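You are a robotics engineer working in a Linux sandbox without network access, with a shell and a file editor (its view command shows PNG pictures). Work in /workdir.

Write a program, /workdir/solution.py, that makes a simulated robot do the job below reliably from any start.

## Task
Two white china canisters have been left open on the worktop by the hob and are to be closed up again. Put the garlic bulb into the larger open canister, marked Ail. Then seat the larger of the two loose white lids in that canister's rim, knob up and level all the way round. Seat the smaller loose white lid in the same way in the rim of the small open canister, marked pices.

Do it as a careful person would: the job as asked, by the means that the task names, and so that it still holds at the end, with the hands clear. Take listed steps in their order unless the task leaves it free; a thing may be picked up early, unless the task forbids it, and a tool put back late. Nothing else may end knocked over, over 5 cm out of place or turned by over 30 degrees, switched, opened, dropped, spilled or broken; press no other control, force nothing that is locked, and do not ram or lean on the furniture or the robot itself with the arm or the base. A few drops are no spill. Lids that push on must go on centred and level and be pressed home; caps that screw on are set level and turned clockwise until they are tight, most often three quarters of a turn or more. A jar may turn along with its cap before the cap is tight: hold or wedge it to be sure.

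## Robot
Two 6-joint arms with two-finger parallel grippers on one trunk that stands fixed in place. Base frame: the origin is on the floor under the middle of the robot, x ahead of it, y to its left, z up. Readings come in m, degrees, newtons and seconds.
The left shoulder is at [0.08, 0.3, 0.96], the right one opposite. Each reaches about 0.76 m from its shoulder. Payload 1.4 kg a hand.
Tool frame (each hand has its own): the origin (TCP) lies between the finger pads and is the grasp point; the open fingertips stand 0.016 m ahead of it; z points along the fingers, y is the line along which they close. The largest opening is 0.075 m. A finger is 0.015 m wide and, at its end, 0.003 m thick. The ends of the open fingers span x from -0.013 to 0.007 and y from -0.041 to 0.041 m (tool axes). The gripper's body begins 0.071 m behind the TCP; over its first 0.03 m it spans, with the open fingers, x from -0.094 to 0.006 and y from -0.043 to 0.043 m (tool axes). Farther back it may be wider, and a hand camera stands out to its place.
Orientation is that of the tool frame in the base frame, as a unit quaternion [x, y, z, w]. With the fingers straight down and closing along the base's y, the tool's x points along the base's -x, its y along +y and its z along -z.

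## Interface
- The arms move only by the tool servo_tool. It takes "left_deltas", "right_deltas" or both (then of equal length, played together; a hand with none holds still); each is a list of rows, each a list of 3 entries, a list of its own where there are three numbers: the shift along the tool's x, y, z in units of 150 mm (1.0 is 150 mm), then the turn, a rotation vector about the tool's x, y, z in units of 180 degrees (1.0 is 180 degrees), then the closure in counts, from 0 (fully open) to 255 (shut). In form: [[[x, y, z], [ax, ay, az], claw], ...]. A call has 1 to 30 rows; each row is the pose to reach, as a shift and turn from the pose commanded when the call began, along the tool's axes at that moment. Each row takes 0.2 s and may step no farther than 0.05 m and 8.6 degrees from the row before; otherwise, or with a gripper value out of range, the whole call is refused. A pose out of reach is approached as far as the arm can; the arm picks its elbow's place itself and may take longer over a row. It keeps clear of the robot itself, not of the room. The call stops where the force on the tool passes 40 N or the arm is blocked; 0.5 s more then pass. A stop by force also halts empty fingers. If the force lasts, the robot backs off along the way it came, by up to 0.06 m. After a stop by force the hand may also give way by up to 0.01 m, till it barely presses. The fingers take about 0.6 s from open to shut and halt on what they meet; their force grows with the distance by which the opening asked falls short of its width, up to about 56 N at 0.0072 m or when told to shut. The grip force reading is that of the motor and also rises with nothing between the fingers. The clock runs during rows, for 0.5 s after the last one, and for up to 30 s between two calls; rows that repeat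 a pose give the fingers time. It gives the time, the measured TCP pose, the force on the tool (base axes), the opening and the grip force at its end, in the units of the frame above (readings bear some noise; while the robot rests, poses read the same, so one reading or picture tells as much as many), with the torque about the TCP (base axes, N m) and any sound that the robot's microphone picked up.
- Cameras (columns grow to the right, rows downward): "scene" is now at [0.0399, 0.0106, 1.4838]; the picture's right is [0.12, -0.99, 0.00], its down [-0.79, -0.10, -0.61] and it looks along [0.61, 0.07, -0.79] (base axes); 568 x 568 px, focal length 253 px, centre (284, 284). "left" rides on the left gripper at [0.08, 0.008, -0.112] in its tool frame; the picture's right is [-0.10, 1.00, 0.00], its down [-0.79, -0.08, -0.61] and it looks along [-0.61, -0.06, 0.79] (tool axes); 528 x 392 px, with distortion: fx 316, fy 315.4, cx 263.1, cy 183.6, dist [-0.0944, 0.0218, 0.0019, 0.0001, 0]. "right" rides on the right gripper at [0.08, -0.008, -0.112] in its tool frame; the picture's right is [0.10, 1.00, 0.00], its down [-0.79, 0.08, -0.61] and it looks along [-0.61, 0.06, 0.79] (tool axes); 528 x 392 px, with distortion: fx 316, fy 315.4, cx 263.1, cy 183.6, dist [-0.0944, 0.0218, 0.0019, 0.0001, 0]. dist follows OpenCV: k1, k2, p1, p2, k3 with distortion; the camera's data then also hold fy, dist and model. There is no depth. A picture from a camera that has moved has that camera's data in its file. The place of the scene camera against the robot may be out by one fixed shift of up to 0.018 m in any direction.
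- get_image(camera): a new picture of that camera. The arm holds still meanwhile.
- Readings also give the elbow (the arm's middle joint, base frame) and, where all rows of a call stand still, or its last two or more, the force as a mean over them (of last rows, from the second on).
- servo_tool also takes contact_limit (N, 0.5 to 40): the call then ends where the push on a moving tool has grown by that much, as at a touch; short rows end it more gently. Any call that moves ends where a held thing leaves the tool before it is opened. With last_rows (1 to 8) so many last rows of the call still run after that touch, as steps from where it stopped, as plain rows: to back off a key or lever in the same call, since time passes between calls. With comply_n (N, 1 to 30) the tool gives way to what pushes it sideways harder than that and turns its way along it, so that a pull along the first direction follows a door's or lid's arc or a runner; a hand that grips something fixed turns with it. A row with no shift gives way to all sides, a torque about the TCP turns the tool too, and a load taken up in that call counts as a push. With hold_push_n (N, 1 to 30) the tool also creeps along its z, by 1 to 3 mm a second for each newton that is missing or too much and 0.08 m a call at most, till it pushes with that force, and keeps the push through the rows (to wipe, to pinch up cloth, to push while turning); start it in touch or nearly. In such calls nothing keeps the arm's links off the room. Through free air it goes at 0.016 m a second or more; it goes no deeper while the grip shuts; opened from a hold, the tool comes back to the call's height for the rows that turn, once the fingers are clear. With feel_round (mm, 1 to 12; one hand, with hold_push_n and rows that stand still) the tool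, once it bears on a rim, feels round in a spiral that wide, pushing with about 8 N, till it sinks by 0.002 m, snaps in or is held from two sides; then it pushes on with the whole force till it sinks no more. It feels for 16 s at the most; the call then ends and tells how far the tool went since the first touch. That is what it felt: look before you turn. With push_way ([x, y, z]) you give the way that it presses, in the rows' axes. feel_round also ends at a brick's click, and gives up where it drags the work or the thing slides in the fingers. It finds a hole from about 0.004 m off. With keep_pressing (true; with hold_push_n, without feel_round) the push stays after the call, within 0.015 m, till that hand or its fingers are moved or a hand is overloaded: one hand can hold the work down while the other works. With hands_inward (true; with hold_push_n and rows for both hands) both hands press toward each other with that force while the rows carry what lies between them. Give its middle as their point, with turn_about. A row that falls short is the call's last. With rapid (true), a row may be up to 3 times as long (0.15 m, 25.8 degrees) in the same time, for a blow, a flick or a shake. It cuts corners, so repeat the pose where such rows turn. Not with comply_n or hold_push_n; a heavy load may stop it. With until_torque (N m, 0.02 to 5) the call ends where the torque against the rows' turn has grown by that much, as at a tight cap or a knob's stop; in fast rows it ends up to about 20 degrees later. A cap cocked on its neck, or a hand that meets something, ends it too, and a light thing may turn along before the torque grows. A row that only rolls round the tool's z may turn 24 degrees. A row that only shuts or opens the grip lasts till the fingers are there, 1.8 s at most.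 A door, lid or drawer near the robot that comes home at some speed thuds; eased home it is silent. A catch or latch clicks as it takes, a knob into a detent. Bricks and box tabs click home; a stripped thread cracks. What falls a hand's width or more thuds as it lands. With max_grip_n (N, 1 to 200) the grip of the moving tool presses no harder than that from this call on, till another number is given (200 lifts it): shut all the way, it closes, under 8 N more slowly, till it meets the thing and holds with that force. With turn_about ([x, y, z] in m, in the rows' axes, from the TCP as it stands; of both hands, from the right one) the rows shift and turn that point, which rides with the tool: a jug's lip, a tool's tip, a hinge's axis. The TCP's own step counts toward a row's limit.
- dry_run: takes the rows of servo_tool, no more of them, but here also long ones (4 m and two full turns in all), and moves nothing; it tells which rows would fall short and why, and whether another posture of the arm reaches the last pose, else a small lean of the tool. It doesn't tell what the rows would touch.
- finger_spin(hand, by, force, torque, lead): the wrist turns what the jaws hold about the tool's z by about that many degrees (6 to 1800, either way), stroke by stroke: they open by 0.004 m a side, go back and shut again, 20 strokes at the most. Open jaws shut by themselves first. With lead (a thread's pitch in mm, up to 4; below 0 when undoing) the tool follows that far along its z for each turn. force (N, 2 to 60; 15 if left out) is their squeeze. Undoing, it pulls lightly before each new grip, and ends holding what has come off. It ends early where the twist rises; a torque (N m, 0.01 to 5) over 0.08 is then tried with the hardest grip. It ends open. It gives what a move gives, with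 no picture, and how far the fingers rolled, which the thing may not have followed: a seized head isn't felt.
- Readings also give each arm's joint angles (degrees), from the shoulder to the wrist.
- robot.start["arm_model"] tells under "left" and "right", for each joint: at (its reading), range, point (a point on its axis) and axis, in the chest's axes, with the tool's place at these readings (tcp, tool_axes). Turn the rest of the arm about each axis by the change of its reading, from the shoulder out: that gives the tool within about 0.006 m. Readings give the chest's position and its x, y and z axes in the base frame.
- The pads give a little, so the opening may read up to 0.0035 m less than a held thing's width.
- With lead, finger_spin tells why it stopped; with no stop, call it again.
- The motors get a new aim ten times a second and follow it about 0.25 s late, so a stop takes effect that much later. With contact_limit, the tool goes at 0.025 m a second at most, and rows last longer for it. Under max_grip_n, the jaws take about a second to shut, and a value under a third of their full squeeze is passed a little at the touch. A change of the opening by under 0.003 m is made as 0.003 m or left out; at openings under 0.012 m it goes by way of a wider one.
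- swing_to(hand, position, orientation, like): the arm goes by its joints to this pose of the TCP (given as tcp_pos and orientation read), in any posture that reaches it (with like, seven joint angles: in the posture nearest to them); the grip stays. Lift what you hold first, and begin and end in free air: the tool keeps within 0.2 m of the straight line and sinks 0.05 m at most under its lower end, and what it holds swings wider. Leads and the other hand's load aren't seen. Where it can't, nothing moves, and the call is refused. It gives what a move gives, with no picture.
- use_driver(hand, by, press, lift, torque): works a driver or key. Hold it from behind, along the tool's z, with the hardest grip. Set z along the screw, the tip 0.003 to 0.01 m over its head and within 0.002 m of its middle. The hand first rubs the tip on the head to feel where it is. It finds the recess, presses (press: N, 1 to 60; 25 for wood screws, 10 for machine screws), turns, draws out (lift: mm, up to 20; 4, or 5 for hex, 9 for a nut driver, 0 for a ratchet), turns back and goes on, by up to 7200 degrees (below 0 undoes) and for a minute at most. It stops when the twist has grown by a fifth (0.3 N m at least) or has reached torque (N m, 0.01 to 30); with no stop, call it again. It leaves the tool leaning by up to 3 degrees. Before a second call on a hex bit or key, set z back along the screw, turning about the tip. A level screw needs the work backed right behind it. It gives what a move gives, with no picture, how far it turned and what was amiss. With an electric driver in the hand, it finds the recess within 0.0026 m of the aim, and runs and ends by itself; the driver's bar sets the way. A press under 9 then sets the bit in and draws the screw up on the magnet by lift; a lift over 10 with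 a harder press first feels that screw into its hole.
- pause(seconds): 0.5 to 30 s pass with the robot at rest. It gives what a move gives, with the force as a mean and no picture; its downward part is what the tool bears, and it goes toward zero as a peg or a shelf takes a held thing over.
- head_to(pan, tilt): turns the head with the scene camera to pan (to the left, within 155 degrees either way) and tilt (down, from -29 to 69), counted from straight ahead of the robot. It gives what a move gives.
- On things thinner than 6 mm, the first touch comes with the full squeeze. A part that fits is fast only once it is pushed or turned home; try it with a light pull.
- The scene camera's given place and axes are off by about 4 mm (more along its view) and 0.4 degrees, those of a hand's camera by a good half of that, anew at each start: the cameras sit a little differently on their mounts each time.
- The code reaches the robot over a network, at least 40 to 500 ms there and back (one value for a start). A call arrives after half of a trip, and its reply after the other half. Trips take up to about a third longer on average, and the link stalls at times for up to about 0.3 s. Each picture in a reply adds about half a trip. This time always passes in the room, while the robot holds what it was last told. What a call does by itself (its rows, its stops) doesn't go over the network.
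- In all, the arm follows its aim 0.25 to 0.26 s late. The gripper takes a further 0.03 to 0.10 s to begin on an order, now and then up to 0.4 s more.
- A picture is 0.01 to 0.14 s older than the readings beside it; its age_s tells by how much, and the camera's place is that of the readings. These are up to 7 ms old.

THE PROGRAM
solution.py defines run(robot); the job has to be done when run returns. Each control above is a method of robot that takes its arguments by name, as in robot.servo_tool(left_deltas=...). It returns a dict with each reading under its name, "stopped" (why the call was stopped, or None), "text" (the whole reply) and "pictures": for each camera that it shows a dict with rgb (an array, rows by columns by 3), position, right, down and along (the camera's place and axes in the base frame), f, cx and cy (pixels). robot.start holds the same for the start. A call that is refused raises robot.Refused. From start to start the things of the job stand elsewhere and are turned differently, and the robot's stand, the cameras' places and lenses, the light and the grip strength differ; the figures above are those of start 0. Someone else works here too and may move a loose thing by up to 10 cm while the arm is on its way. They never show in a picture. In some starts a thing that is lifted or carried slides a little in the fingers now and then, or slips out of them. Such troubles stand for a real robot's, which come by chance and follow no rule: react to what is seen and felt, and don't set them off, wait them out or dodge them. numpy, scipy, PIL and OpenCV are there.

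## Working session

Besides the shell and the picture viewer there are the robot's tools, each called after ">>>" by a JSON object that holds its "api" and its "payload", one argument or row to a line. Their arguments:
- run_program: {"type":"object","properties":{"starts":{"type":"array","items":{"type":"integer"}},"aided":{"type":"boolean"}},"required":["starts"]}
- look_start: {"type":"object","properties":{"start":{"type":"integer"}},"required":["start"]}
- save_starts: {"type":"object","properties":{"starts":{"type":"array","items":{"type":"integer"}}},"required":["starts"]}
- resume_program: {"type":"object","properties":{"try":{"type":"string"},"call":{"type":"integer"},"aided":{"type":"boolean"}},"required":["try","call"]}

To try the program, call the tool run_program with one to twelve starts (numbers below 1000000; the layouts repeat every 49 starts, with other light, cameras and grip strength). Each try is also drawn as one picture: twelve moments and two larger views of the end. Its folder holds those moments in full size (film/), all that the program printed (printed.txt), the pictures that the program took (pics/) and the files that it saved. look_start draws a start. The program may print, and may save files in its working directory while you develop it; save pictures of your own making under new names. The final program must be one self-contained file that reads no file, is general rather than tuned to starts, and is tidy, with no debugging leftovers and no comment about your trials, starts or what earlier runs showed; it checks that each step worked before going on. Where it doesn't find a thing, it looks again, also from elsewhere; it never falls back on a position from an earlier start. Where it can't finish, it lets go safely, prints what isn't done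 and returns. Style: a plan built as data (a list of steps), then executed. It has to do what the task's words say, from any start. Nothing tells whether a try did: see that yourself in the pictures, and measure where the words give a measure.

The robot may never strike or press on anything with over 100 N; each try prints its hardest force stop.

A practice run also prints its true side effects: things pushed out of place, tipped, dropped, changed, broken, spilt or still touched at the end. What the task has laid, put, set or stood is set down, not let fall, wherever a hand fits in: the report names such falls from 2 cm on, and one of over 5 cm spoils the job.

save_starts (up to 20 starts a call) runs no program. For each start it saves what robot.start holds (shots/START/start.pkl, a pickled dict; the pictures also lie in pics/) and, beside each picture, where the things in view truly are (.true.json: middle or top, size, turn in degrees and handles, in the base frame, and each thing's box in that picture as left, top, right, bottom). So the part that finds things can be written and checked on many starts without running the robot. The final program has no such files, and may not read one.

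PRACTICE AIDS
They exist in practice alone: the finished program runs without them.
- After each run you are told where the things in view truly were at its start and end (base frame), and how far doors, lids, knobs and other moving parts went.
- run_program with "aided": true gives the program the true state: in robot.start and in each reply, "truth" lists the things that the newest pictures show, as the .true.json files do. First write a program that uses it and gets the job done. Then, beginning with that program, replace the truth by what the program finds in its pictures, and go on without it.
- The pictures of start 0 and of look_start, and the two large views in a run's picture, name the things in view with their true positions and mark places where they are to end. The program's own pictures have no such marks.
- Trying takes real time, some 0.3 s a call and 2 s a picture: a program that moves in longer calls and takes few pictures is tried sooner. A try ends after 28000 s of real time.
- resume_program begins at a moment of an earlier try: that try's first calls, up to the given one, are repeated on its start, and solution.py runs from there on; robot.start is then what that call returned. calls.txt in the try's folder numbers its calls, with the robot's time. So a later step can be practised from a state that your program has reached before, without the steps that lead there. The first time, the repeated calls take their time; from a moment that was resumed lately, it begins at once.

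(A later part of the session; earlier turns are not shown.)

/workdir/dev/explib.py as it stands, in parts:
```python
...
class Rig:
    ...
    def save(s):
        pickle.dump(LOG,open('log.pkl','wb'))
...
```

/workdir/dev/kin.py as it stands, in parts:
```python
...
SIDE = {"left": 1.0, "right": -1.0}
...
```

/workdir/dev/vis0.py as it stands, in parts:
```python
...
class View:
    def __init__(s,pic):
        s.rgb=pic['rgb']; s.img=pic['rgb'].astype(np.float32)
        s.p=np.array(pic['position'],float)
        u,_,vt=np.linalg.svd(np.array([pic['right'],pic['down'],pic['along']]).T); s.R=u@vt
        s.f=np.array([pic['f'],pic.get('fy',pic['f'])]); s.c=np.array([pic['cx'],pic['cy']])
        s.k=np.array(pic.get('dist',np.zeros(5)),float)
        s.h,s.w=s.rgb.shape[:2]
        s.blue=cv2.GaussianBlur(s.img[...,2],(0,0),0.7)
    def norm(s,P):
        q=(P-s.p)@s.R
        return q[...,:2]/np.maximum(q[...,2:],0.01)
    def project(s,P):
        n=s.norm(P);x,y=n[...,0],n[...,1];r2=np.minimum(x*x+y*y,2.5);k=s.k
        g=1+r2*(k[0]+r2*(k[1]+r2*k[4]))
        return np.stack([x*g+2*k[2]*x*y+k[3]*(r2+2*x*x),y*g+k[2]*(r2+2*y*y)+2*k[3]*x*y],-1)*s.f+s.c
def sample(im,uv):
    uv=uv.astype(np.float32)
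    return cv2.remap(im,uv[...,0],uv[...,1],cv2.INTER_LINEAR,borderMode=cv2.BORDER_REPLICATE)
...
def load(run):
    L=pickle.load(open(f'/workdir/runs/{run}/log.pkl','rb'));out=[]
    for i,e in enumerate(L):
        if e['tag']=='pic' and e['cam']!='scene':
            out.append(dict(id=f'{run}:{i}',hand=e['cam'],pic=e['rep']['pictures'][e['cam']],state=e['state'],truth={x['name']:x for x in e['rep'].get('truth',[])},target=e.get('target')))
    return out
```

View /tmp/a.png

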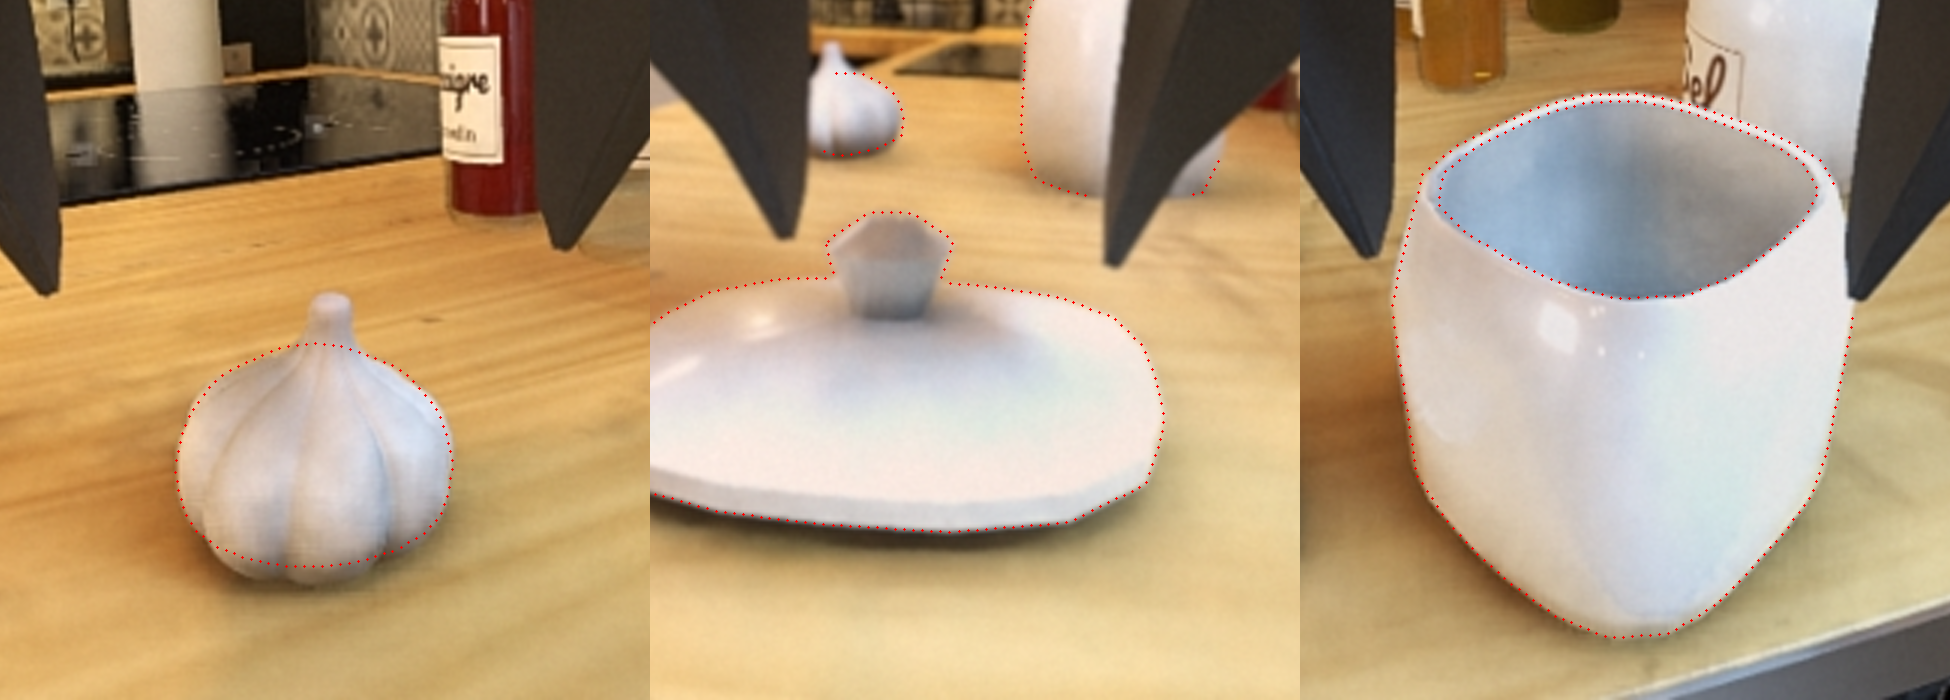

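```bash
cd /workdir/dev; cat > /tmp/f.py <<'E'
import sys; sys.path.insert(0,'/workdir/dev')
from vis0 import *
from PIL import Image
def toolview(pic,h,state):
    v=View(pic);p=np.array(state[h+'_tcp_pos']);R=Rotation.from_quat(state[h+'_orientation']).as_matrix()
    v.p=R.T@(v.p-p);v.R=R.T@v.R;return v
acc={k:[] for k in range(3)};ps={'left':[],'right':[]}
for s in range(49):
    d=pickle.load(open(f'/workdir/shots/{s}/start.pkl','rb'))
    for h in SIDE:
        v=toolview(d['pictures'][h],h,d);ps[h].append(np.r_[v.p,v.R[:,2],v.R[:,0],v.f,v.c,v.k[:2]])
        Z=np.linspace(0.03,-0.09,600)
        Y,ZZ=np.meshgrid(np.linspace(-0.07,0.07,700),Z);acc[0].append(sample(v.img,v.project(np.stack([0*Y+0.006,Y,ZZ],-1))))
        X,ZZ=np.meshgrid(np.linspace(-0.08,0.02,500),Z)
        for k,sy in ((1,-1),(2,1)): acc[k].append(sample(v.img,v.project(np.stack([X,0*X+sy*0.0375,ZZ],-1))))
np.set_printoptions(precision=4,suppress=True,linewidth=170)
for h in SIDE: print(h,np.mean(ps[h],0),'\n',np.std(ps[h],0))
ims=[np.clip(np.mean(acc[k],0)*2,0,255).astype(np.uint8) for k in range(3)]
for im in ims:
    im[::50,::4]=(255,0,0);im[::4,::50]=(255,0,0)
Image.fromarray(np.hstack(ims)).save('/tmp/a.png')
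E
python3 /tmp/f.py
```

```text
left [  0.0795   0.0078  -0.1113  -0.6092  -0.0598   0.7907  -0.0979   0.9952  -0.0001 316.     315.4    263.1    183.6     -0.0944   0.0218] 
 [0.0005 0.0004 0.0002 0.0008 0.0013 0.0006 0.0012 0.0001 0.0014 0.     0.     0.     0.     0.     0.    ]
right [  0.0795  -0.0078  -0.1117  -0.6092   0.0597   0.7907   0.0976   0.9952   0.     316.     315.4    263.1    183.6     -0.0944   0.0218] 
 [0.0006 0.0007 0.0002 0.001  0.0013 0.0008 0.0013 0.0001 0.0014 0.     0.     0.     0.     0.     0.    ]
```

View /tmp/a.png

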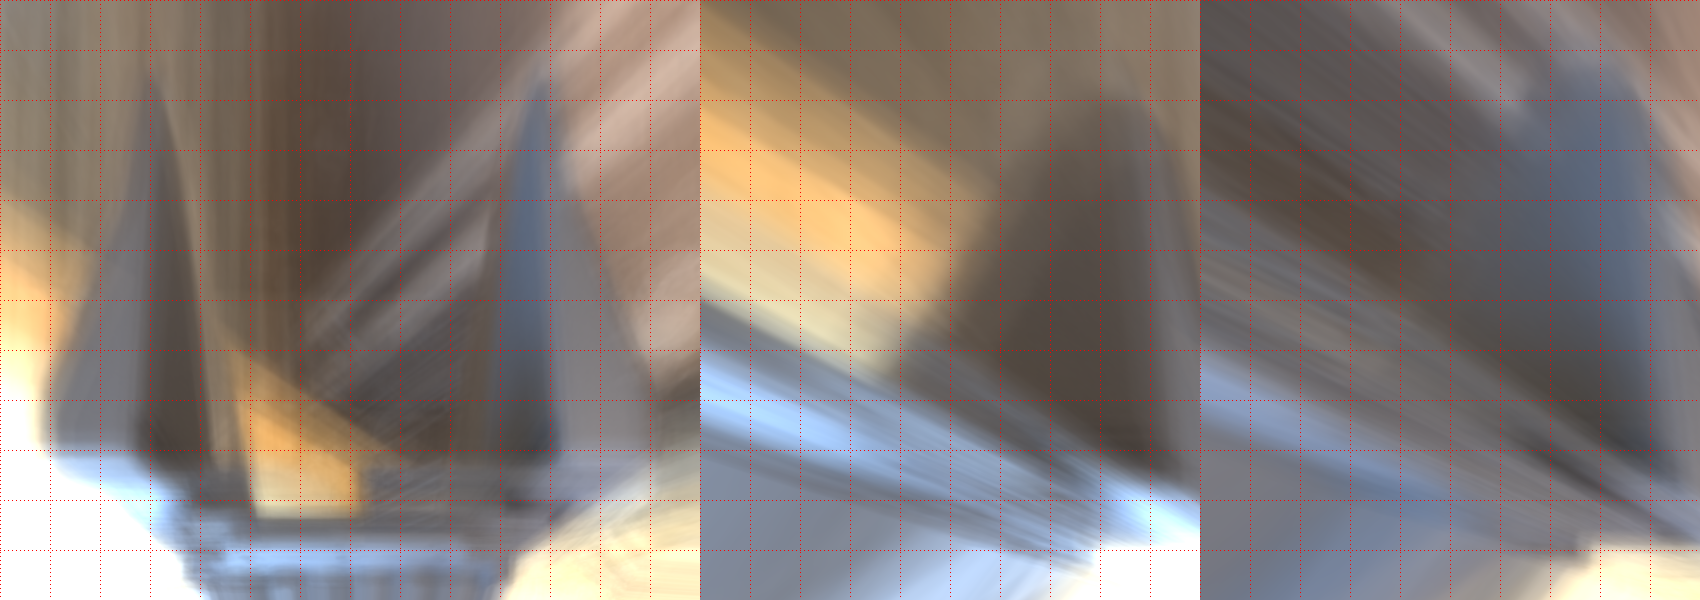

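```bash
cd /workdir/dev; cat > /tmp/f2.py <<'E'
import sys; sys.path.insert(0,'/workdir/dev')
from vis0 import *
from PIL import Image
from scipy.optimize import least_squares
np.set_printoptions(precision=4,suppress=True,linewidth=170)
def toolview(pic,h):
    v=View(pic);s=SIDE[h];v.p=np.array([0.0795,0.0078*s,-0.1115])
    al=np.array([-0.6092,-0.0597*s,0.7907]);ri=np.array([-0.0977*s,0.9952,0]);u,_,vt=np.linalg.svd(np.c_[ri,np.cross(al,ri),al]);v.R=u@vt
    v.g=cv2.GaussianBlur(np.log(v.img.mean(2)+25),(0,0),0.8);return v
F=np.array([(-0.040,0,-0.042),(-0.029,0,-0.022),(-0.016,0,0.0),(-0.006,0,0.012),(0.003,0.001,0.016),(0.006,0.004,0.011),(0.006,0.0075,-0.005),(0.006,0.0145,-0.025),(0.006,0.0215,-0.045)])
t=np.arange(0.1,8,0.2);k=t.astype(int);t=(t-k)[:,None]
def pts(F,v,d):
    U=[];N=[]
    for sy in(-1,1):
        G=(F+[0,0.0375,0])*[1,sy,1]+d;X=G[k]*(1-t)+G[k+1]*t
        u=v.project(X);e=v.project(G[k+1])-v.project(G[k]);e/=np.linalg.norm(e,axis=1)[:,None]
        U.append(u);N.append(np.c_[e[:,1],-e[:,0]]*sy)
    return np.concatenate(U),np.concatenate(N)
def hits(F,v,d,L):
    u,n=pts(F,v,d);tt=np.arange(-L-1,L+1.01,.25);pr=sample(v.g,u[:,None]+tt[None,:,None]*n[:,None]);g=np.abs(pr[:,8:]-pr[:,:-8]) if v.absg else pr[:,8:]-pr[:,:-8]
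    j=g.argmax(1);return u+tt[4:-4][j][:,None]*n,n,np.clip(g.max(1)/0.3,0,1)
def fit(F,v,d):
    for L in(12,8,5,3,3):
        hh,n,w=hits(F,v,d,L)
        d=least_squares(lambda d:np.r_[((pts(F,v,d)[0]-hh)*n).sum(1)*w,d/0.003],d,loss='cauchy',f_scale=L/4,x_scale=1e-3).x
    hh,n,w=hits(F,v,d,3);return d,np.mean((abs(((pts(F,v,d)[0]-hh)*n).sum(1))<1)&(w>0.3))
D=load('007_start0')+load('007_start2')+load('007_start12')
V=[toolview(d['pic'],d['hand']) for d in D]
for v in V: v.absg=False
ds=[np.zeros(3) for v in V]
free=np.array([[1,0,0]]*4+[[0,1,1]]+[[0,1,0]]*4,bool);free[3,2]=free[5,2]=1
for it in range(4):
    r=[fit(F,v,d) for v,d in zip(V,ds)];ds=[a for a,b in r];H=[hits(F,v,d,3) for v,d in zip(V,ds)]
    def f(x):
        G=F.copy();G[free]=x
        return np.concatenate([((pts(G,v,d)[0]-h[0])*h[1]).sum(1)*h[2] for v,d,h in zip(V,ds,H)]+[(x-F[free])/0.001])
    F[free]=least_squares(f,F[free],loss='cauchy',x_scale=1e-3).x
print(F)
for d,a in list(zip(D,r))[::2]: print(d['id'],d['hand'],(a[0]*1000).round(1),round(a[1],2))
o={'left':[],'right':[]}
for s in range(49):
    d=pickle.load(open(f'/workdir/shots/{s}/start.pkl','rb'))
    for h in SIDE:
        v=toolview(d['pictures'][h],h);v.absg=True;a,q=fit(F,v,np.zeros(3))
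        if q>0.5:o[h].append(a*1000)
for h in o: print(h,len(o[h]),np.mean(o[h],0),np.std(o[h],0))
E
python3 /tmp/f2.py
```

```text
[[-0.0431  0.     -0.042 ]
 [-0.0294  0.     -0.022 ]
 [-0.015   0.      0.    ]
 [-0.003   0.      0.0127]
 [ 0.003   0.0022  0.0197]
 [ 0.006   0.0036  0.0152]
 [ 0.006   0.0067 -0.005 ]
 [ 0.006   0.0134 -0.025 ]
 [ 0.006   0.0222 -0.045 ]]
007_start0:8 right [-5.3  1.8  3.3] 0.9
007_start0:16 left [-4.9  0.2  5.8] 0.91
007_start0:20 left [-5.   0.3  6. ] 0.85
007_start0:24 left [-5.   0.2  6.2] 0.86
007_start0:30 left [-4.9  0.2  5.8] 0.91
007_start2:9 right [-2.4 -0.5  6.6] 0.91
007_start2:16 left [ 0.6  0.8 -0.7] 0.89
007_start2:20 left [ 0.5  0.8 -0.6] 0.84
007_start2:25 left [ 0.4  0.7 -0.2] 0.75
007_start2:29 left [ 0.6  0.8 -0.8] 0.72
007_start2:34 left [ 0.4  0.8 -0.2] 0.69
007_start12:13 left [0. 0. 3.] 0.79
007_start12:17 left [0.1 0.  3. ] 0.89
007_start12:22 left [ 0.  -0.   3.2] 0.95
007_start12:27 left [0.1 0.  3. ] 0.92
007_start12:31 left [0.1 0.1 2.9] 0.8
left 49 [-0.6884 -0.0789  2.5966] [2.6275 1.609  3.5565]
right 48 [-1.1278 -0.5702  3.2156] [2.1906 1.3444 2.682 ]
```

```bash
cd /workdir/dev; cat > p1_head.py <<'E'
"""Put the garlic into its canister and seat the lids on the two open canisters."""
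import math

import cv2
import numpy as np
from scipy.spatial.transform import Rotation

WORKTOP = 0.9
UP = np.array([0.0, 0.0, 1.0])


class Trouble(Exception):
    """A step can't go on as it was planned."""


def rot(axis, degrees):
    c, s = math.cos(math.radians(degrees)), math.sin(math.radians(degrees))
    return np.array({"x": [[1, 0, 0], [0, c, -s], [0, s, c]],
                     "y": [[c, 0, s], [0, 1, 0], [-s, 0, c]],
                     "z": [[c, -s, 0], [s, c, 0], [0, 0, 1]]}[axis], float)


def turn(vector):
    return Rotation.from_rotvec(vector).as_matrix()


def turn_of(R):
    return Rotation.from_matrix(R).as_rotvec()


def angle_between(A, B):
    return math.degrees(math.acos(min(1.0, max(-1.0, (np.sum(A * B) - 1) / 2))))


def wrap(degrees, period):
    return (degrees + period / 2) % period - period / 2


def norm(v):
    return float(np.linalg.norm(v))


E
cat > p2_things.py <<'E'
# ---------------------------------------------------------------- the things and their shapes

def lathe(profile, corners, power=3.0):
    """Corner points of a convex body with a rounded-square section; profile is (radius, height) pairs."""
    t = np.arange(corners) * 2 * np.pi / corners
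    ring = np.c_[np.cos(t), np.sin(t)]
    ring /= (np.sum(np.abs(ring) ** power, axis=1) ** (1 / power))[:, None]
    return np.concatenate([np.c_[ring * r, np.full(corners, z)] for r, z in profile])


PLUG_DEPTH = 0.006
KNOB_HEIGHT = 0.031


def lid_parts(radius, foot=0.0):
    dome = [(radius, PLUG_DEPTH), (radius, 0.0097), (0.6 * radius, 0.016), (0.0076, 0.02)]
    knob = [(0.0076, 0.02), (0.011, 0.0316), (0.0046, 0.0365)]
    plug = [(radius - 0.008, 0.0), (radius - 0.008, PLUG_DEPTH)]
    return [lathe(profile, 20) + foot * UP for profile in (dome, knob, plug)]


def barrel(radius, height):
    return lathe([(0.853 * radius, 0.0), (radius, 0.18 * height), (radius, 0.73 * height),
                  (0.857 * radius, height)], 28)


class Thing:
    """Convex parts that stand at p (the middle of the foot), turned by R."""

    def __init__(self, name, kind, radius, height, parts, mouth=None):
        self.name, self.kind, self.radius, self.height = name, kind, radius, height
        self.parts, self.mouth = parts, mouth
        self.p, self.R = None, np.eye(3)
        self.match = self.shown = 0.0

    def stand(self, x, y, yaw=0.0):
        self.p, self.R = np.array([x, y, WORKTOP]), rot("z", yaw)

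    def at(self, height):
        return self.p + height * self.R[:, 2]

    @property
    def yaw(self):
        return math.degrees(math.atan2(self.R[1, 0] - self.R[0, 1], self.R[0, 0] + self.R[1, 1]))

    @property
    def lean(self):
        return math.degrees(math.acos(min(1.0, self.R[2, 2])))


def make_things():
    def canister(name, radius, height):
        mouth = lathe([(0.853 * radius - 0.0043, height)], 28)
        return Thing(name, "canister", radius, height, [barrel(radius, height)], mouth)

    def lid(name, radius):
        return Thing(name, "lid", radius, 0.037, lid_parts(radius))

    bulb = [(0.012, 0.0), (0.0215, 0.004), (0.0265, 0.009), (0.028, 0.016), (0.0256, 0.024),
            (0.021, 0.03), (0.011, 0.036)]
    stem = [(0.005, 0.036), (0.0035, 0.05)]
    things = [canister("large canister", 0.055, 0.11), canister("small canister", 0.038, 0.088),
              lid("large lid", 0.0484), lid("small lid", 0.0333),
              Thing("garlic", "bulb", 0.028, 0.051, [lathe(bulb, 20, 2.0), lathe(stem, 8, 2.0)]),
              Thing("salt canister", "closed", 0.05, 0.141,
                    [barrel(0.05, 0.11)] + lid_parts(0.044, 0.11 - PLUG_DEPTH)[:2])]
    return {thing.name: thing for thing in things}


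E
cat > p3_vision.py <<'E'
# ---------------------------------------------------------------- pictures and outlines

def sample(image, uv):
    uv = np.asarray(uv, np.float32)
    flat = uv.reshape(-1, 2)
    padded = np.resize(flat, (-(-max(len(flat), 1) // 256), 256, 2))
    out = cv2.remap(image, padded, None, cv2.INTER_LINEAR, borderMode=cv2.BORDER_REPLICATE)
    return out.reshape((-1,) + image.shape[2:])[:len(flat)].reshape(uv.shape[:-1] + image.shape[2:])


class View:
    """A picture with its camera's place p and axes R."""

    def __init__(self, picture):
        self.rgb = np.asarray(picture["rgb"], np.float32)
        self.p = np.array(picture["position"], float)
        u, _, vt = np.linalg.svd(np.array([picture["right"], picture["down"], picture["along"]], float).T)
        self.R = u @ vt
        self.f = np.array([picture["f"], picture.get("fy", picture["f"])], float)
        self.c = np.array([picture["cx"], picture["cy"]], float)
        self.k = np.array(picture.get("dist", np.zeros(5)), float)
        red, blue = self.rgb[..., 0], self.rgb[..., 2]
        self.white = cv2.GaussianBlur(blue - 0.3 * red, (0, 0), 0.7)
        self.pale = cv2.GaussianBlur((blue + 10) / (self.rgb.max(2) + 20), (0, 0), 0.7)
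        self.open = np.zeros_like(red)
        self.open[3:-3, 3:-3] = 1

    def flat(self, points):
        q = (points - self.p) @ self.R
        return q[..., :2] / np.maximum(q[..., 2:], 0.01)

    def project(self, points):
        n, k = self.flat(points), self.k
        x, y = n[..., 0], n[..., 1]
        r2 = np.minimum(x * x + y * y, 2.5)
        gain = 1 + r2 * (k[0] + r2 * (k[1] + r2 * k[4]))
        return np.stack([x * gain + 2 * k[2] * x * y + k[3] * (r2 + 2 * x * x),
                         y * gain + k[2] * (r2 + 2 * y * y) + 2 * k[3] * x * y], -1) * self.f + self.c

    def faces(self, thing):
        middle = thing.at(thing.height / 2)
        return (middle - self.p) @ self.R[:, 2] > 0.05 and np.abs(self.flat(middle)).max() < 1.3

    def slopes(self, points, normals):
        """Pixels along the normals for each metre that the points move."""
        moved = self.project(points[:, None] + 1e-4 * np.eye(3)) - self.project(points)[:, None]
        return np.sum(moved * normals[:, None], 2) / 1e-4


def contour(view, corners, spacing):
    """Points along a convex body's outline, their outward normals, and the outline in pixels."""
    order = cv2.convexHull((view.flat(corners) * 1000).astype(np.float32), returnPoints=False)[:, 0]
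    loop = corners[order]
    polygon = view.project(loop)
    edges = np.roll(polygon, -1, 0) - polygon
    lengths = np.linalg.norm(edges, axis=1) + 1e-9
    ends = np.r_[0, np.cumsum(lengths)]
    steps = np.arange(spacing / 2, ends[-1], spacing)
    k = np.searchsorted(ends, steps) - 1
    share = ((steps - ends[k]) / lengths[k])[:, None]
    points = loop[k] * (1 - share) + np.roll(loop, -1, 0)[k] * share
    return points, np.c_[edges[k, 1], -edges[k, 0]] / lengths[k, None], polygon


def within(polygon, uv, margin):
    edges = np.roll(polygon, -1, 0) - polygon
    outward = np.c_[edges[:, 1], -edges[:, 0]] / (np.linalg.norm(edges, axis=1)[:, None] + 1e-9)
    return np.max(uv @ outward.T - np.sum(polygon * outward, 1), 1) < margin


def outlines(view, things, others, spacing):
    """For each thing its outline points in sight, their normals (from white to less white) and their share."""
    present = [t for t in list(things) + list(others) if view.faces(t)]
    shapes = {t: [contour(view, t.p + part @ t.R.T, spacing) for part in t.parts] for t in present}
    found = {}
    for thing in (t for t in things if t in shapes):
        pieces, whole = [], 0
        curves = list(shapes[thing])
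        if thing.mouth is not None and (view.p - thing.at(thing.height)) @ thing.R[:, 2] > 0.2 * norm(view.p - thing.p):
            curves.append(contour(view, thing.p + thing.mouth @ thing.R.T, spacing))
        for index, (points, normals, _) in enumerate(curves):
            is_mouth = index == len(thing.parts)
            uv = view.project(points)
            keep = np.ones(len(uv), bool)
            for k, (_, _, polygon) in enumerate(shapes[thing]):
                if k != index and not is_mouth:
                    keep &= ~within(polygon, uv, 0.5)
            whole += keep.sum()
            keep &= sample(view.open, uv) > 0.9
            for other in present:
                behind = norm(other.p - view.p) > norm(thing.p - view.p) + 0.03
                if other is not thing and not (is_mouth and behind):
                    for _, _, polygon in shapes[other]:
                        keep &= ~within(polygon, uv, 1.0)
            pieces.append((points[keep], -normals[keep] if is_mouth else normals[keep]))
        points, normals = (np.concatenate(x) for x in zip(*pieces))
        if len(points):
            found[thing] = points, normals, len(points) / whole
    return found


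def seek_edges(image, uv, normals, reach, faint=5.0, strong=25.0):
    """How far along each normal the image falls most steeply, and how plain that edge is (0 to 1)."""
    t = np.arange(-reach - 1.5, reach + 1.51, 0.5)
    profile = sample(image, uv[:, None] + t[None, :, None] * normals[:, None])
    fall, t = profile[:, :-4] - profile[:, 4:], t[2:-2]
    peaks = np.zeros_like(fall)
    peaks[:, 1:-1] = (fall[:, 1:-1] >= fall[:, :-2]) & (fall[:, 1:-1] >= fall[:, 2:])
    merit = peaks * np.sqrt(np.maximum(fall, 0)) * np.exp(-0.5 * (t / reach) ** 2)
    k, i = merit.argmax(1).clip(1, len(t) - 2), np.arange(len(uv))
    a, b, c = fall[i, k - 1], fall[i, k], fall[i, k + 1]
    offset = t[k] + 0.5 * np.clip(0.5 * (a - c) / np.minimum(a - 2 * b + c, -1e-6), -1, 1)
    return offset, np.clip((b - faint) / (strong - faint), 0, 1) * peaks[i, k]


def leeway(shift, lift, lean, spin):
    """How far a pose may be off: metres sideways and upward, degrees of lean and of spin."""
    return np.r_[shift, shift, lift, np.radians([lean, lean, spin])] + 1e-7


def fit_outlines(view, free, others=(), camera=None, pivot=None, reaches=(9, 7, 5, 4, 3, 2.5, 2.5), spacing=4):
    """Move the free things ({thing: leeway}), and the camera within its leeway, onto the picture's edges."""
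    things = list(free)
    prior = 1 / np.concatenate([leeway(0, 0, 0, 0) if camera is None else camera] + [free[t] for t in things]) ** 2
    total = np.zeros(len(prior))
    pivot = view.p.copy() if pivot is None else np.array(pivot)
    for reach in reaches:
        blocks = []
        for thing, (points, normals, _) in outlines(view, things, others, spacing).items():
            offset, plain = seek_edges(view.white, view.project(points), normals, reach)
            slope, at = view.slopes(points, normals), 6 + 6 * things.index(thing)
            rows = np.zeros((len(points), len(prior)))
            rows[:, :6] = -np.c_[slope, np.cross(points - pivot, slope)]
            rows[:, at:at + 6] = np.c_[slope, np.cross(points - thing.p, slope)]
            blocks.append((rows, offset, plain * (0.15 if thing.kind == "bulb" else 1.0)))
        if not blocks:
            break
        rows, offset, plain = (np.concatenate(x) for x in zip(*blocks))
        step = np.zeros(len(prior))
        for _ in range(4):
            weight = plain / (1 + ((offset - rows @ step) / (0.3 * reach)) ** 2) / max(1.0, 0.35 * reach) ** 2
            step = np.linalg.solve(rows.T @ (rows * weight[:, None]) + np.diag(prior),
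                                   rows.T @ (weight * offset) - prior * total)
        total += step
        spin = turn(step[3:6])
        view.p, view.R, pivot = pivot + spin @ (view.p - pivot) + step[:3], spin @ view.R, pivot + step[:3]
        for thing, own in zip(things, step[6:].reshape(-1, 6)):
            thing.p, thing.R = thing.p + own[:3], turn(own[3:]) @ thing.R
    rate_outlines(view, things, others, spacing)


def rate_outlines(view, things, others, spacing):
    """Note on each thing how much of its outline is in sight, and how much of that lies on an edge."""
    seen = outlines(view, things, others, spacing)
    for thing in things:
        thing.match = thing.shown = 0.0
        if thing in seen:
            points, normals, thing.shown = seen[thing]
            offset, plain = seek_edges(view.white, view.project(points), normals, 3.0)
            near = 2.5 if thing.kind == "bulb" and spacing > 2 else 1.0
            thing.match = float(np.mean(np.minimum(2 * plain, 1) * np.exp(-0.5 * (offset / near) ** 2)))


E
cat > p4_scene.py <<'E'
# ---------------------------------------------------------------- finding things from the head

def likely_places(view, thing, count):
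    """The places on the worktop where the picture looks most like this thing's white outline."""
    x, y = np.meshgrid(np.arange(0.22, 0.98, 0.008), np.arange(-0.52, 0.56, 0.008))
    feet = np.c_[x.ravel(), y.ravel(), np.full(x.size, WORKTOP)]
    middles = view.project(feet + 0.35 * thing.height * UP)
    bright = view.pale * np.minimum(view.rgb[..., 2] / 90, 1)
    hopeful = np.flatnonzero((sample(cv2.blur(bright, (7, 7)), middles) > 0.55) & (sample(view.open, middles) > 0.9))
    t = np.arange(24) * np.pi / 12
    ways = np.c_[np.cos(t), np.sin(t)]
    soft = cv2.GaussianBlur(view.white, (0, 0), 0.8)
    score = np.zeros(x.size, np.float32)
    for yaw in (0, 30, 60):
        for cells in np.array_split(hopeful, len(hopeful) // 1000 + 1):
            def edge(corners):
                uv = view.project(feet[cells, None] + corners @ rot("z", yaw).T)
                rim = np.take_along_axis(uv, np.argmax(uv @ ways.T, 1)[..., None], 1)
                return np.concatenate([rim, (rim + np.roll(rim, 1, 1)) / 2], 1), np.r_[ways, ways + np.roll(ways, 1, 0)]
            rim, out = edge(np.concatenate(thing.parts[:2]) if thing.kind == "closed" else thing.parts[0])
            out = out / np.linalg.norm(out, axis=1)[:, None]
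            value = np.clip((sample(soft, rim - 2 * out) - sample(soft, rim + 2 * out)) / 40, 0, 1).mean(1)
            inner = (rim + rim.mean(1, keepdims=True)) / 2
            value *= np.clip((sample(bright, inner).mean(1) - 0.5) / 0.25, 0, 1)
            if thing.mouth is not None:
                rim, _ = edge(thing.mouth)
                value *= 0.6 + np.clip((sample(view.rgb[..., 0], rim + out) - sample(view.rgb[..., 0], rim - 2.5 * out))
                                       / 30, 0, 1).mean(1)
            score[cells] = np.maximum(score[cells], value)
    grid = score.reshape(x.shape)
    peaks = np.flatnonzero((grid >= cv2.dilate(grid, np.ones((5, 5)))) & (grid > 0.15))
    return feet[peaks[np.argsort(-score[peaks])][:count], :2]


def wood_of(view):
    red, green, blue = np.moveaxis(cv2.GaussianBlur(view.rgb, (0, 0), 0.8), 2, 0)
    return ((red > 90) & (blue < 0.8 * red) & (green > 0.55 * red) & (green < 1.03 * red)).astype(np.float32)


def appraise(view, wood, thing, others):
    """How well a fitted thing explains its patch: edges, a white inside, and worktop round its foot."""
    points, normals, _ = contour(view, thing.p + thing.parts[0] @ thing.R.T, 2)
    rim = view.project(points)
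    inside = np.concatenate([rim.mean(0) + share * (rim - rim.mean(0)) for share in (0.3, 0.55, 0.8)])
    white = np.mean((sample(view.pale, inside) > 0.68) & (sample(view.rgb[..., 2], inside) > 70))
    low = points[:, 2] < thing.p[2] + 0.025
    footing = np.mean(sample(wood, rim[low] + 3.5 * normals[low]))
    return thing.match * white * min(1.0, 0.3 + 1.4 * footing)


def fit_from_head(view, thing, others, place):
    best = None
    for yaw in (0, 30, 60) if thing.kind != "bulb" else (0,):
        thing.stand(*place, yaw)
        fit_outlines(view, {thing: leeway(0.02, 0, 0, 0 if thing.kind == "bulb" else 40)}, others,
                     reaches=(3, 2.5, 2, 2), spacing=1.5)
        if best is None or thing.match > best[0]:
            best = thing.match, thing.shown, thing.p, thing.R
    thing.match, thing.shown, thing.p, thing.R = best


E
cat > /tmp/t_scene.py <<'E'
import sys,json,pickle,time
exec(''.join(open(f'/workdir/dev/{f}').read() for f in ('p1_head.py','p2_things.py','p3_vision.py','p4_scene.py')))
NAMES={'large canister':'garlic canister','small canister':'spice canister','large lid':'garlic canister lid','small lid':'spice canister lid','garlic':'garlic bulb','salt canister':'salt canister'}
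for s in range(0,49,2):
    d=pickle.load(open(f'/workdir/shots/{s}/start.pkl','rb'));v=View(d['pictures']['scene']);wood=wood_of(v)
    T={x['name']:x for x in json.load(open(f'/workdir/shots/{s}/pics/000_scene.true.json'))['things']}
    t0=time.time();o=f'{s:2d} '
    for n,th in make_things().items():
        if NAMES[n] not in T: continue
        good=[0,None];bad=(0,'')
        for pl in likely_places(v,th,5):
            fit_from_head(v,th,[],pl);a=appraise(v,wood,th,[]);e=th.p[:2]-T[NAMES[n]]['centre'][:2]
            if norm(e)<0.035:
                if a>good[0]: good=[a,e,wrap(th.yaw-T[NAMES[n]]['yaw'],90)]
            elif a>bad[0]:
                w=[k for k in T if norm(th.p[:2]-T[k]['centre'][:2])<0.05]
                bad=(a,''.join(x[0] for x in w[0].split()) if w else '?')
        o+='| %.2f '%good[0]+('%+3.0f %+3.0f %+3.0f'%(good[1][0]*1e3,good[1][1]*1e3,good[2] if n!='garlic' else 0) if good[1] is not None else '    NONE   ')+' %.2f %-3s'%bad
    print(o,'%.1f'%(time.time()-t0))
E
python3 /tmp/t_scene.py
```

```text
 0 | 0.81 +19 -16  -0 0.38 sc | 0.83 +19 -11  -3 0.38 ?  | 0.90 +15 -15  +2 0.83 ?  | 0.90 +11 -13  +1 0.51 sc | 0.94 +16 -10  +0 0.22 ?  | 0.78 +27 -16 +43 0.57 gc  5.3
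 2 | 0.78  +9 +15  -2 0.35 sc | 0.82 +11 +19  -3 0.37 gc | 0.94  +9 +17  +1 0.84 ?  | 0.94  +9 +19  -4 0.59 sc | 0.94 +15 +22  +0 0.00    | 0.85 +18 +15 +34 0.64 gc  4.9
 4 | 0.85  +3 +16  +2 0.33 ?  | 0.80  +2 +17  +5 0.43 gc | 0.97  +2 +15  +1 0.89 ?  | 0.99  +0 +16  +0 0.52 sc | 0.86  +2 +18  +0 0.00     3.3
 6 | 0.82  -8  -0  -3 0.31 ?  | 0.82 -10  -1  +3 0.39 ?  | 0.98  -9  -1  -1 0.53 ?  | 0.98  -8  -3  -0 0.49 sc | 0.79 -10  -2  +0 0.52 scl 3.2
 8 | 0.78  -3 +15  +2 0.27 ?  | 0.87  -7 +15  -7 0.47 ?  | 0.98  -4 +13  +2 0.53 ?  | 0.99  -7 +14  -1 0.37 sc | 0.81  -7 +17  +0 0.58 scl 3.1
10 | 0.82  +7  +3  -0 0.22 ?  | 0.83  +6  +2  +2 0.39 gc | 0.91  +6  +2  -1 0.54 ?  | 0.99  +6  +2  -0 0.52 sc | 0.83 +10  +3  +0 0.37 scl| 0.49  +6  +3 +31 0.62 gc  4.8
12 | 0.85  -3  -5  +2 0.23 ?  | 0.83  -3  -5  -2 0.36 ?  | 0.99  -2  -6  +1 0.83 ?  | 0.99  -3  -6  -1 0.46 gb | 0.68  -3  -5  +0 0.44 ?   3.2
14 | 0.82  +3  -2  +2 0.26 ?  | 0.85  +5  -3  -4 0.43 ?  | 0.98  +5  -2  -0 0.52 ?  | 0.98  +5  -3  +2 0.62 sc | 0.80  +8  -1  +0 0.53 scl 3.0
16 | 0.88 +19  +0  +1 0.33 ?  | 0.88 +18  +2  -4 0.35 ?  | 0.99 +18  +2  +0 0.54 sc | 0.99 +16  +3  -2 0.50 sc | 0.94 +15  +2  +0 0.55 scl 3.4
18 | 0.80  -7 -11  -1 0.26 sc | 0.83  -8 -12  +2 0.29 sc | 0.99  -6 -10  -0 0.85 ?  | 0.99  -6 -11  -1 0.44 gb | 0.85  -4 -11  +0 0.46 scl| 0.53 -13 -10 +35 0.65 gc  5.1
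20 | 0.83 +19  -1  -1 0.36 ?  | 0.85 +18  +2  +0 0.39 ?  | 0.95 +15  +1  -1 0.53 ?  | 0.96 +16  +1  -1 0.56 gb | 0.94 +20  +4  +0 0.37 scl 3.3
22 | 0.86  -2 -11  +3 0.38 ?  | 0.81  -1  -3  -1 0.34 ?  | 0.93  -5  -6  +1 0.50 ?  | 0.95  -7  -4  +3 0.58 sc | 0.91  -0  +4  +0 0.16 ?   2.5
24 | 0.79  -1 +10  +1 0.32 ?  | 0.84  -1 +10  +1 0.37 gc | 0.98  +0  +9  -0 0.64 ?  | 0.99  -1  +9  -1 0.56 ?  | 0.80  +1  +9  +0 0.00     3.5
26 | 0.84  +2 +15  +2 0.30 sc | 0.89  +4 +14  +1 0.43 sc | 0.99  +4 +15  -0 0.87 ?  | 0.98  +6 +15  -0 0.47 sc | 0.82  +7 +15  +0 0.44 scl| 0.73  +6 +14 +36 0.62 gc  4.0
28 | 0.85  +6  +6  +1 0.39 ?  | 0.82  +7 +10  -2 0.37 ?  | 0.98  +3  +9  -1 0.63 ?  | 0.97  +2  +9  -2 0.51 gb | 0.95  +5 +12  +0 0.00     3.4
30 | 0.84  +8  -8  +4 0.41 ?  | 0.87  +8  -4  -2 0.38 ?  | 0.97  +6  -6  +0 0.54 sc | 0.98  +4  -5  -1 0.46 gb | 0.86  +7  -3  +0 0.47 scl 2.5
32 | 0.83 -12  +4  +2 0.29 sc | 0.84 -12  +4  +3 0.26 sc | 0.94 -11  +4  +0 0.89 ?  | 0.98 -11  +3  +0 0.47 gb | 0.85 -12  +5  +0 0.33 sc | 0.53 -20  +7 +32 0.68 gc  4.0
34 | 0.80  +4  +1  +3 0.33 sc | 0.80  +6  +4  +8 0.39 sc | 0.95  +2  +6  +2 0.65 ?  | 0.91  +1  +8  -3 0.58 sc | 0.89  +9  +4  +0 0.53 sc | 0.79  +4  -2 -28 0.65 gc  4.3
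36 | 0.68  -3  -9  -1 0.33 ?  | 0.80  -2  -7  -4 0.37 ?  | 0.97  -4  -7  +0 0.60 ?  | 0.91  -5  -7  +1 0.52 gb | 0.92  -2  -8  +0 0.00     3.6
38 | 0.82 +17  +3  -0 0.33 sc | 0.79 +17  +6  +4 0.35 ?  | 0.94 +15  +4  +1 0.62 ?  | 0.96 +14  +3  -1 0.53 ?  | 0.96 +13  +5  +0 0.49 ?  | 0.68 +22  +4 +31 0.59 gc  4.3
40 | 0.93  -2  -6  +0 0.28 ?  | 0.86  +1  -6  +1 0.33 ?  | 0.98  -1  -5  +0 0.77 ?  | 0.97  +1  -4  +1 0.43 ?  | 0.89  +2  -6  +0 0.61 scl| 0.40  -3  -6 -30 0.57 gc  4.2
42 | 0.78  -3 +15  -5 0.34 ?  | 0.75  -1 +12  -4 0.45 gc | 0.97  +3 +12  -0 0.57 ?  | 0.98  +0 +10  -1 0.58 sc | 0.85  +0  +9  +0 0.58 scl 3.7
44 | 0.75 -18  -1  -3 0.35 ?  | 0.83 -17  -4  -0 0.30 ?  | 0.98 -13  -2  +0 0.88 ?  | 0.98 -11  -2  -1 0.59 sc | 0.93 -15  -4  +0 0.33 ?   3.6
46 | 0.79  -0  +3  -0 0.34 sc | 0.81  +1  +5  +2 0.28 gc | 0.96  -2  +4  -1 0.89 ?  | 0.98  -2  +7  -1 0.56 sc | 0.90  -1  +6  +0 0.00    | 0.78  +2  +2 -21 0.70 gc  4.5
48 | 0.78 +15 +10  -2 0.21 sc | 0.82 +17  +9  +6 0.42 gc | 0.96 +15 +11  -1 0.48 ?  | 0.98 +16 +11  +1 0.44 gb | 0.75 +20 +10  +0 0.53 sc | 0.53  +9 +11 +31 0.70 gc  4.8
```

```bash
cd /workdir/dev; cat > /tmp/t2.py <<'E'
import sys,json,pickle,time
exec(''.join(open(f'/workdir/dev/{f}').read() for f in ('p1_head.py','p2_things.py','p3_vision.py','p4_scene.py')))
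from PIL import Image
ims=[]
for s in (0,4,26,32,46):
    d=pickle.load(open(f'/workdir/shots/{s}/start.pkl','rb'));v=View(d['pictures']['scene']);wood=wood_of(v)
    th=make_things()['large lid'];im=cv2.resize(d['pictures']['scene']['rgb'],None,fx=2,fy=2,interpolation=cv2.INTER_CUBIC)
    for pl in likely_places(v,th,5):
        fit_from_head(v,th,[],pl);a=appraise(v,wood,th,[])
        if a>0.6:
            for u in v.project(outlines(v,[th],[],1)[th][0]): cv2.circle(im,(int(u[0]*2+.5),int(u[1]*2+.5)),0,(255,0,0))
    ims.append(im[300:720,440:860])
Image.fromarray(np.hstack(ims)).save('/tmp/a.png')
E
python3 /tmp/t2.py
```

```text
(no output)
```

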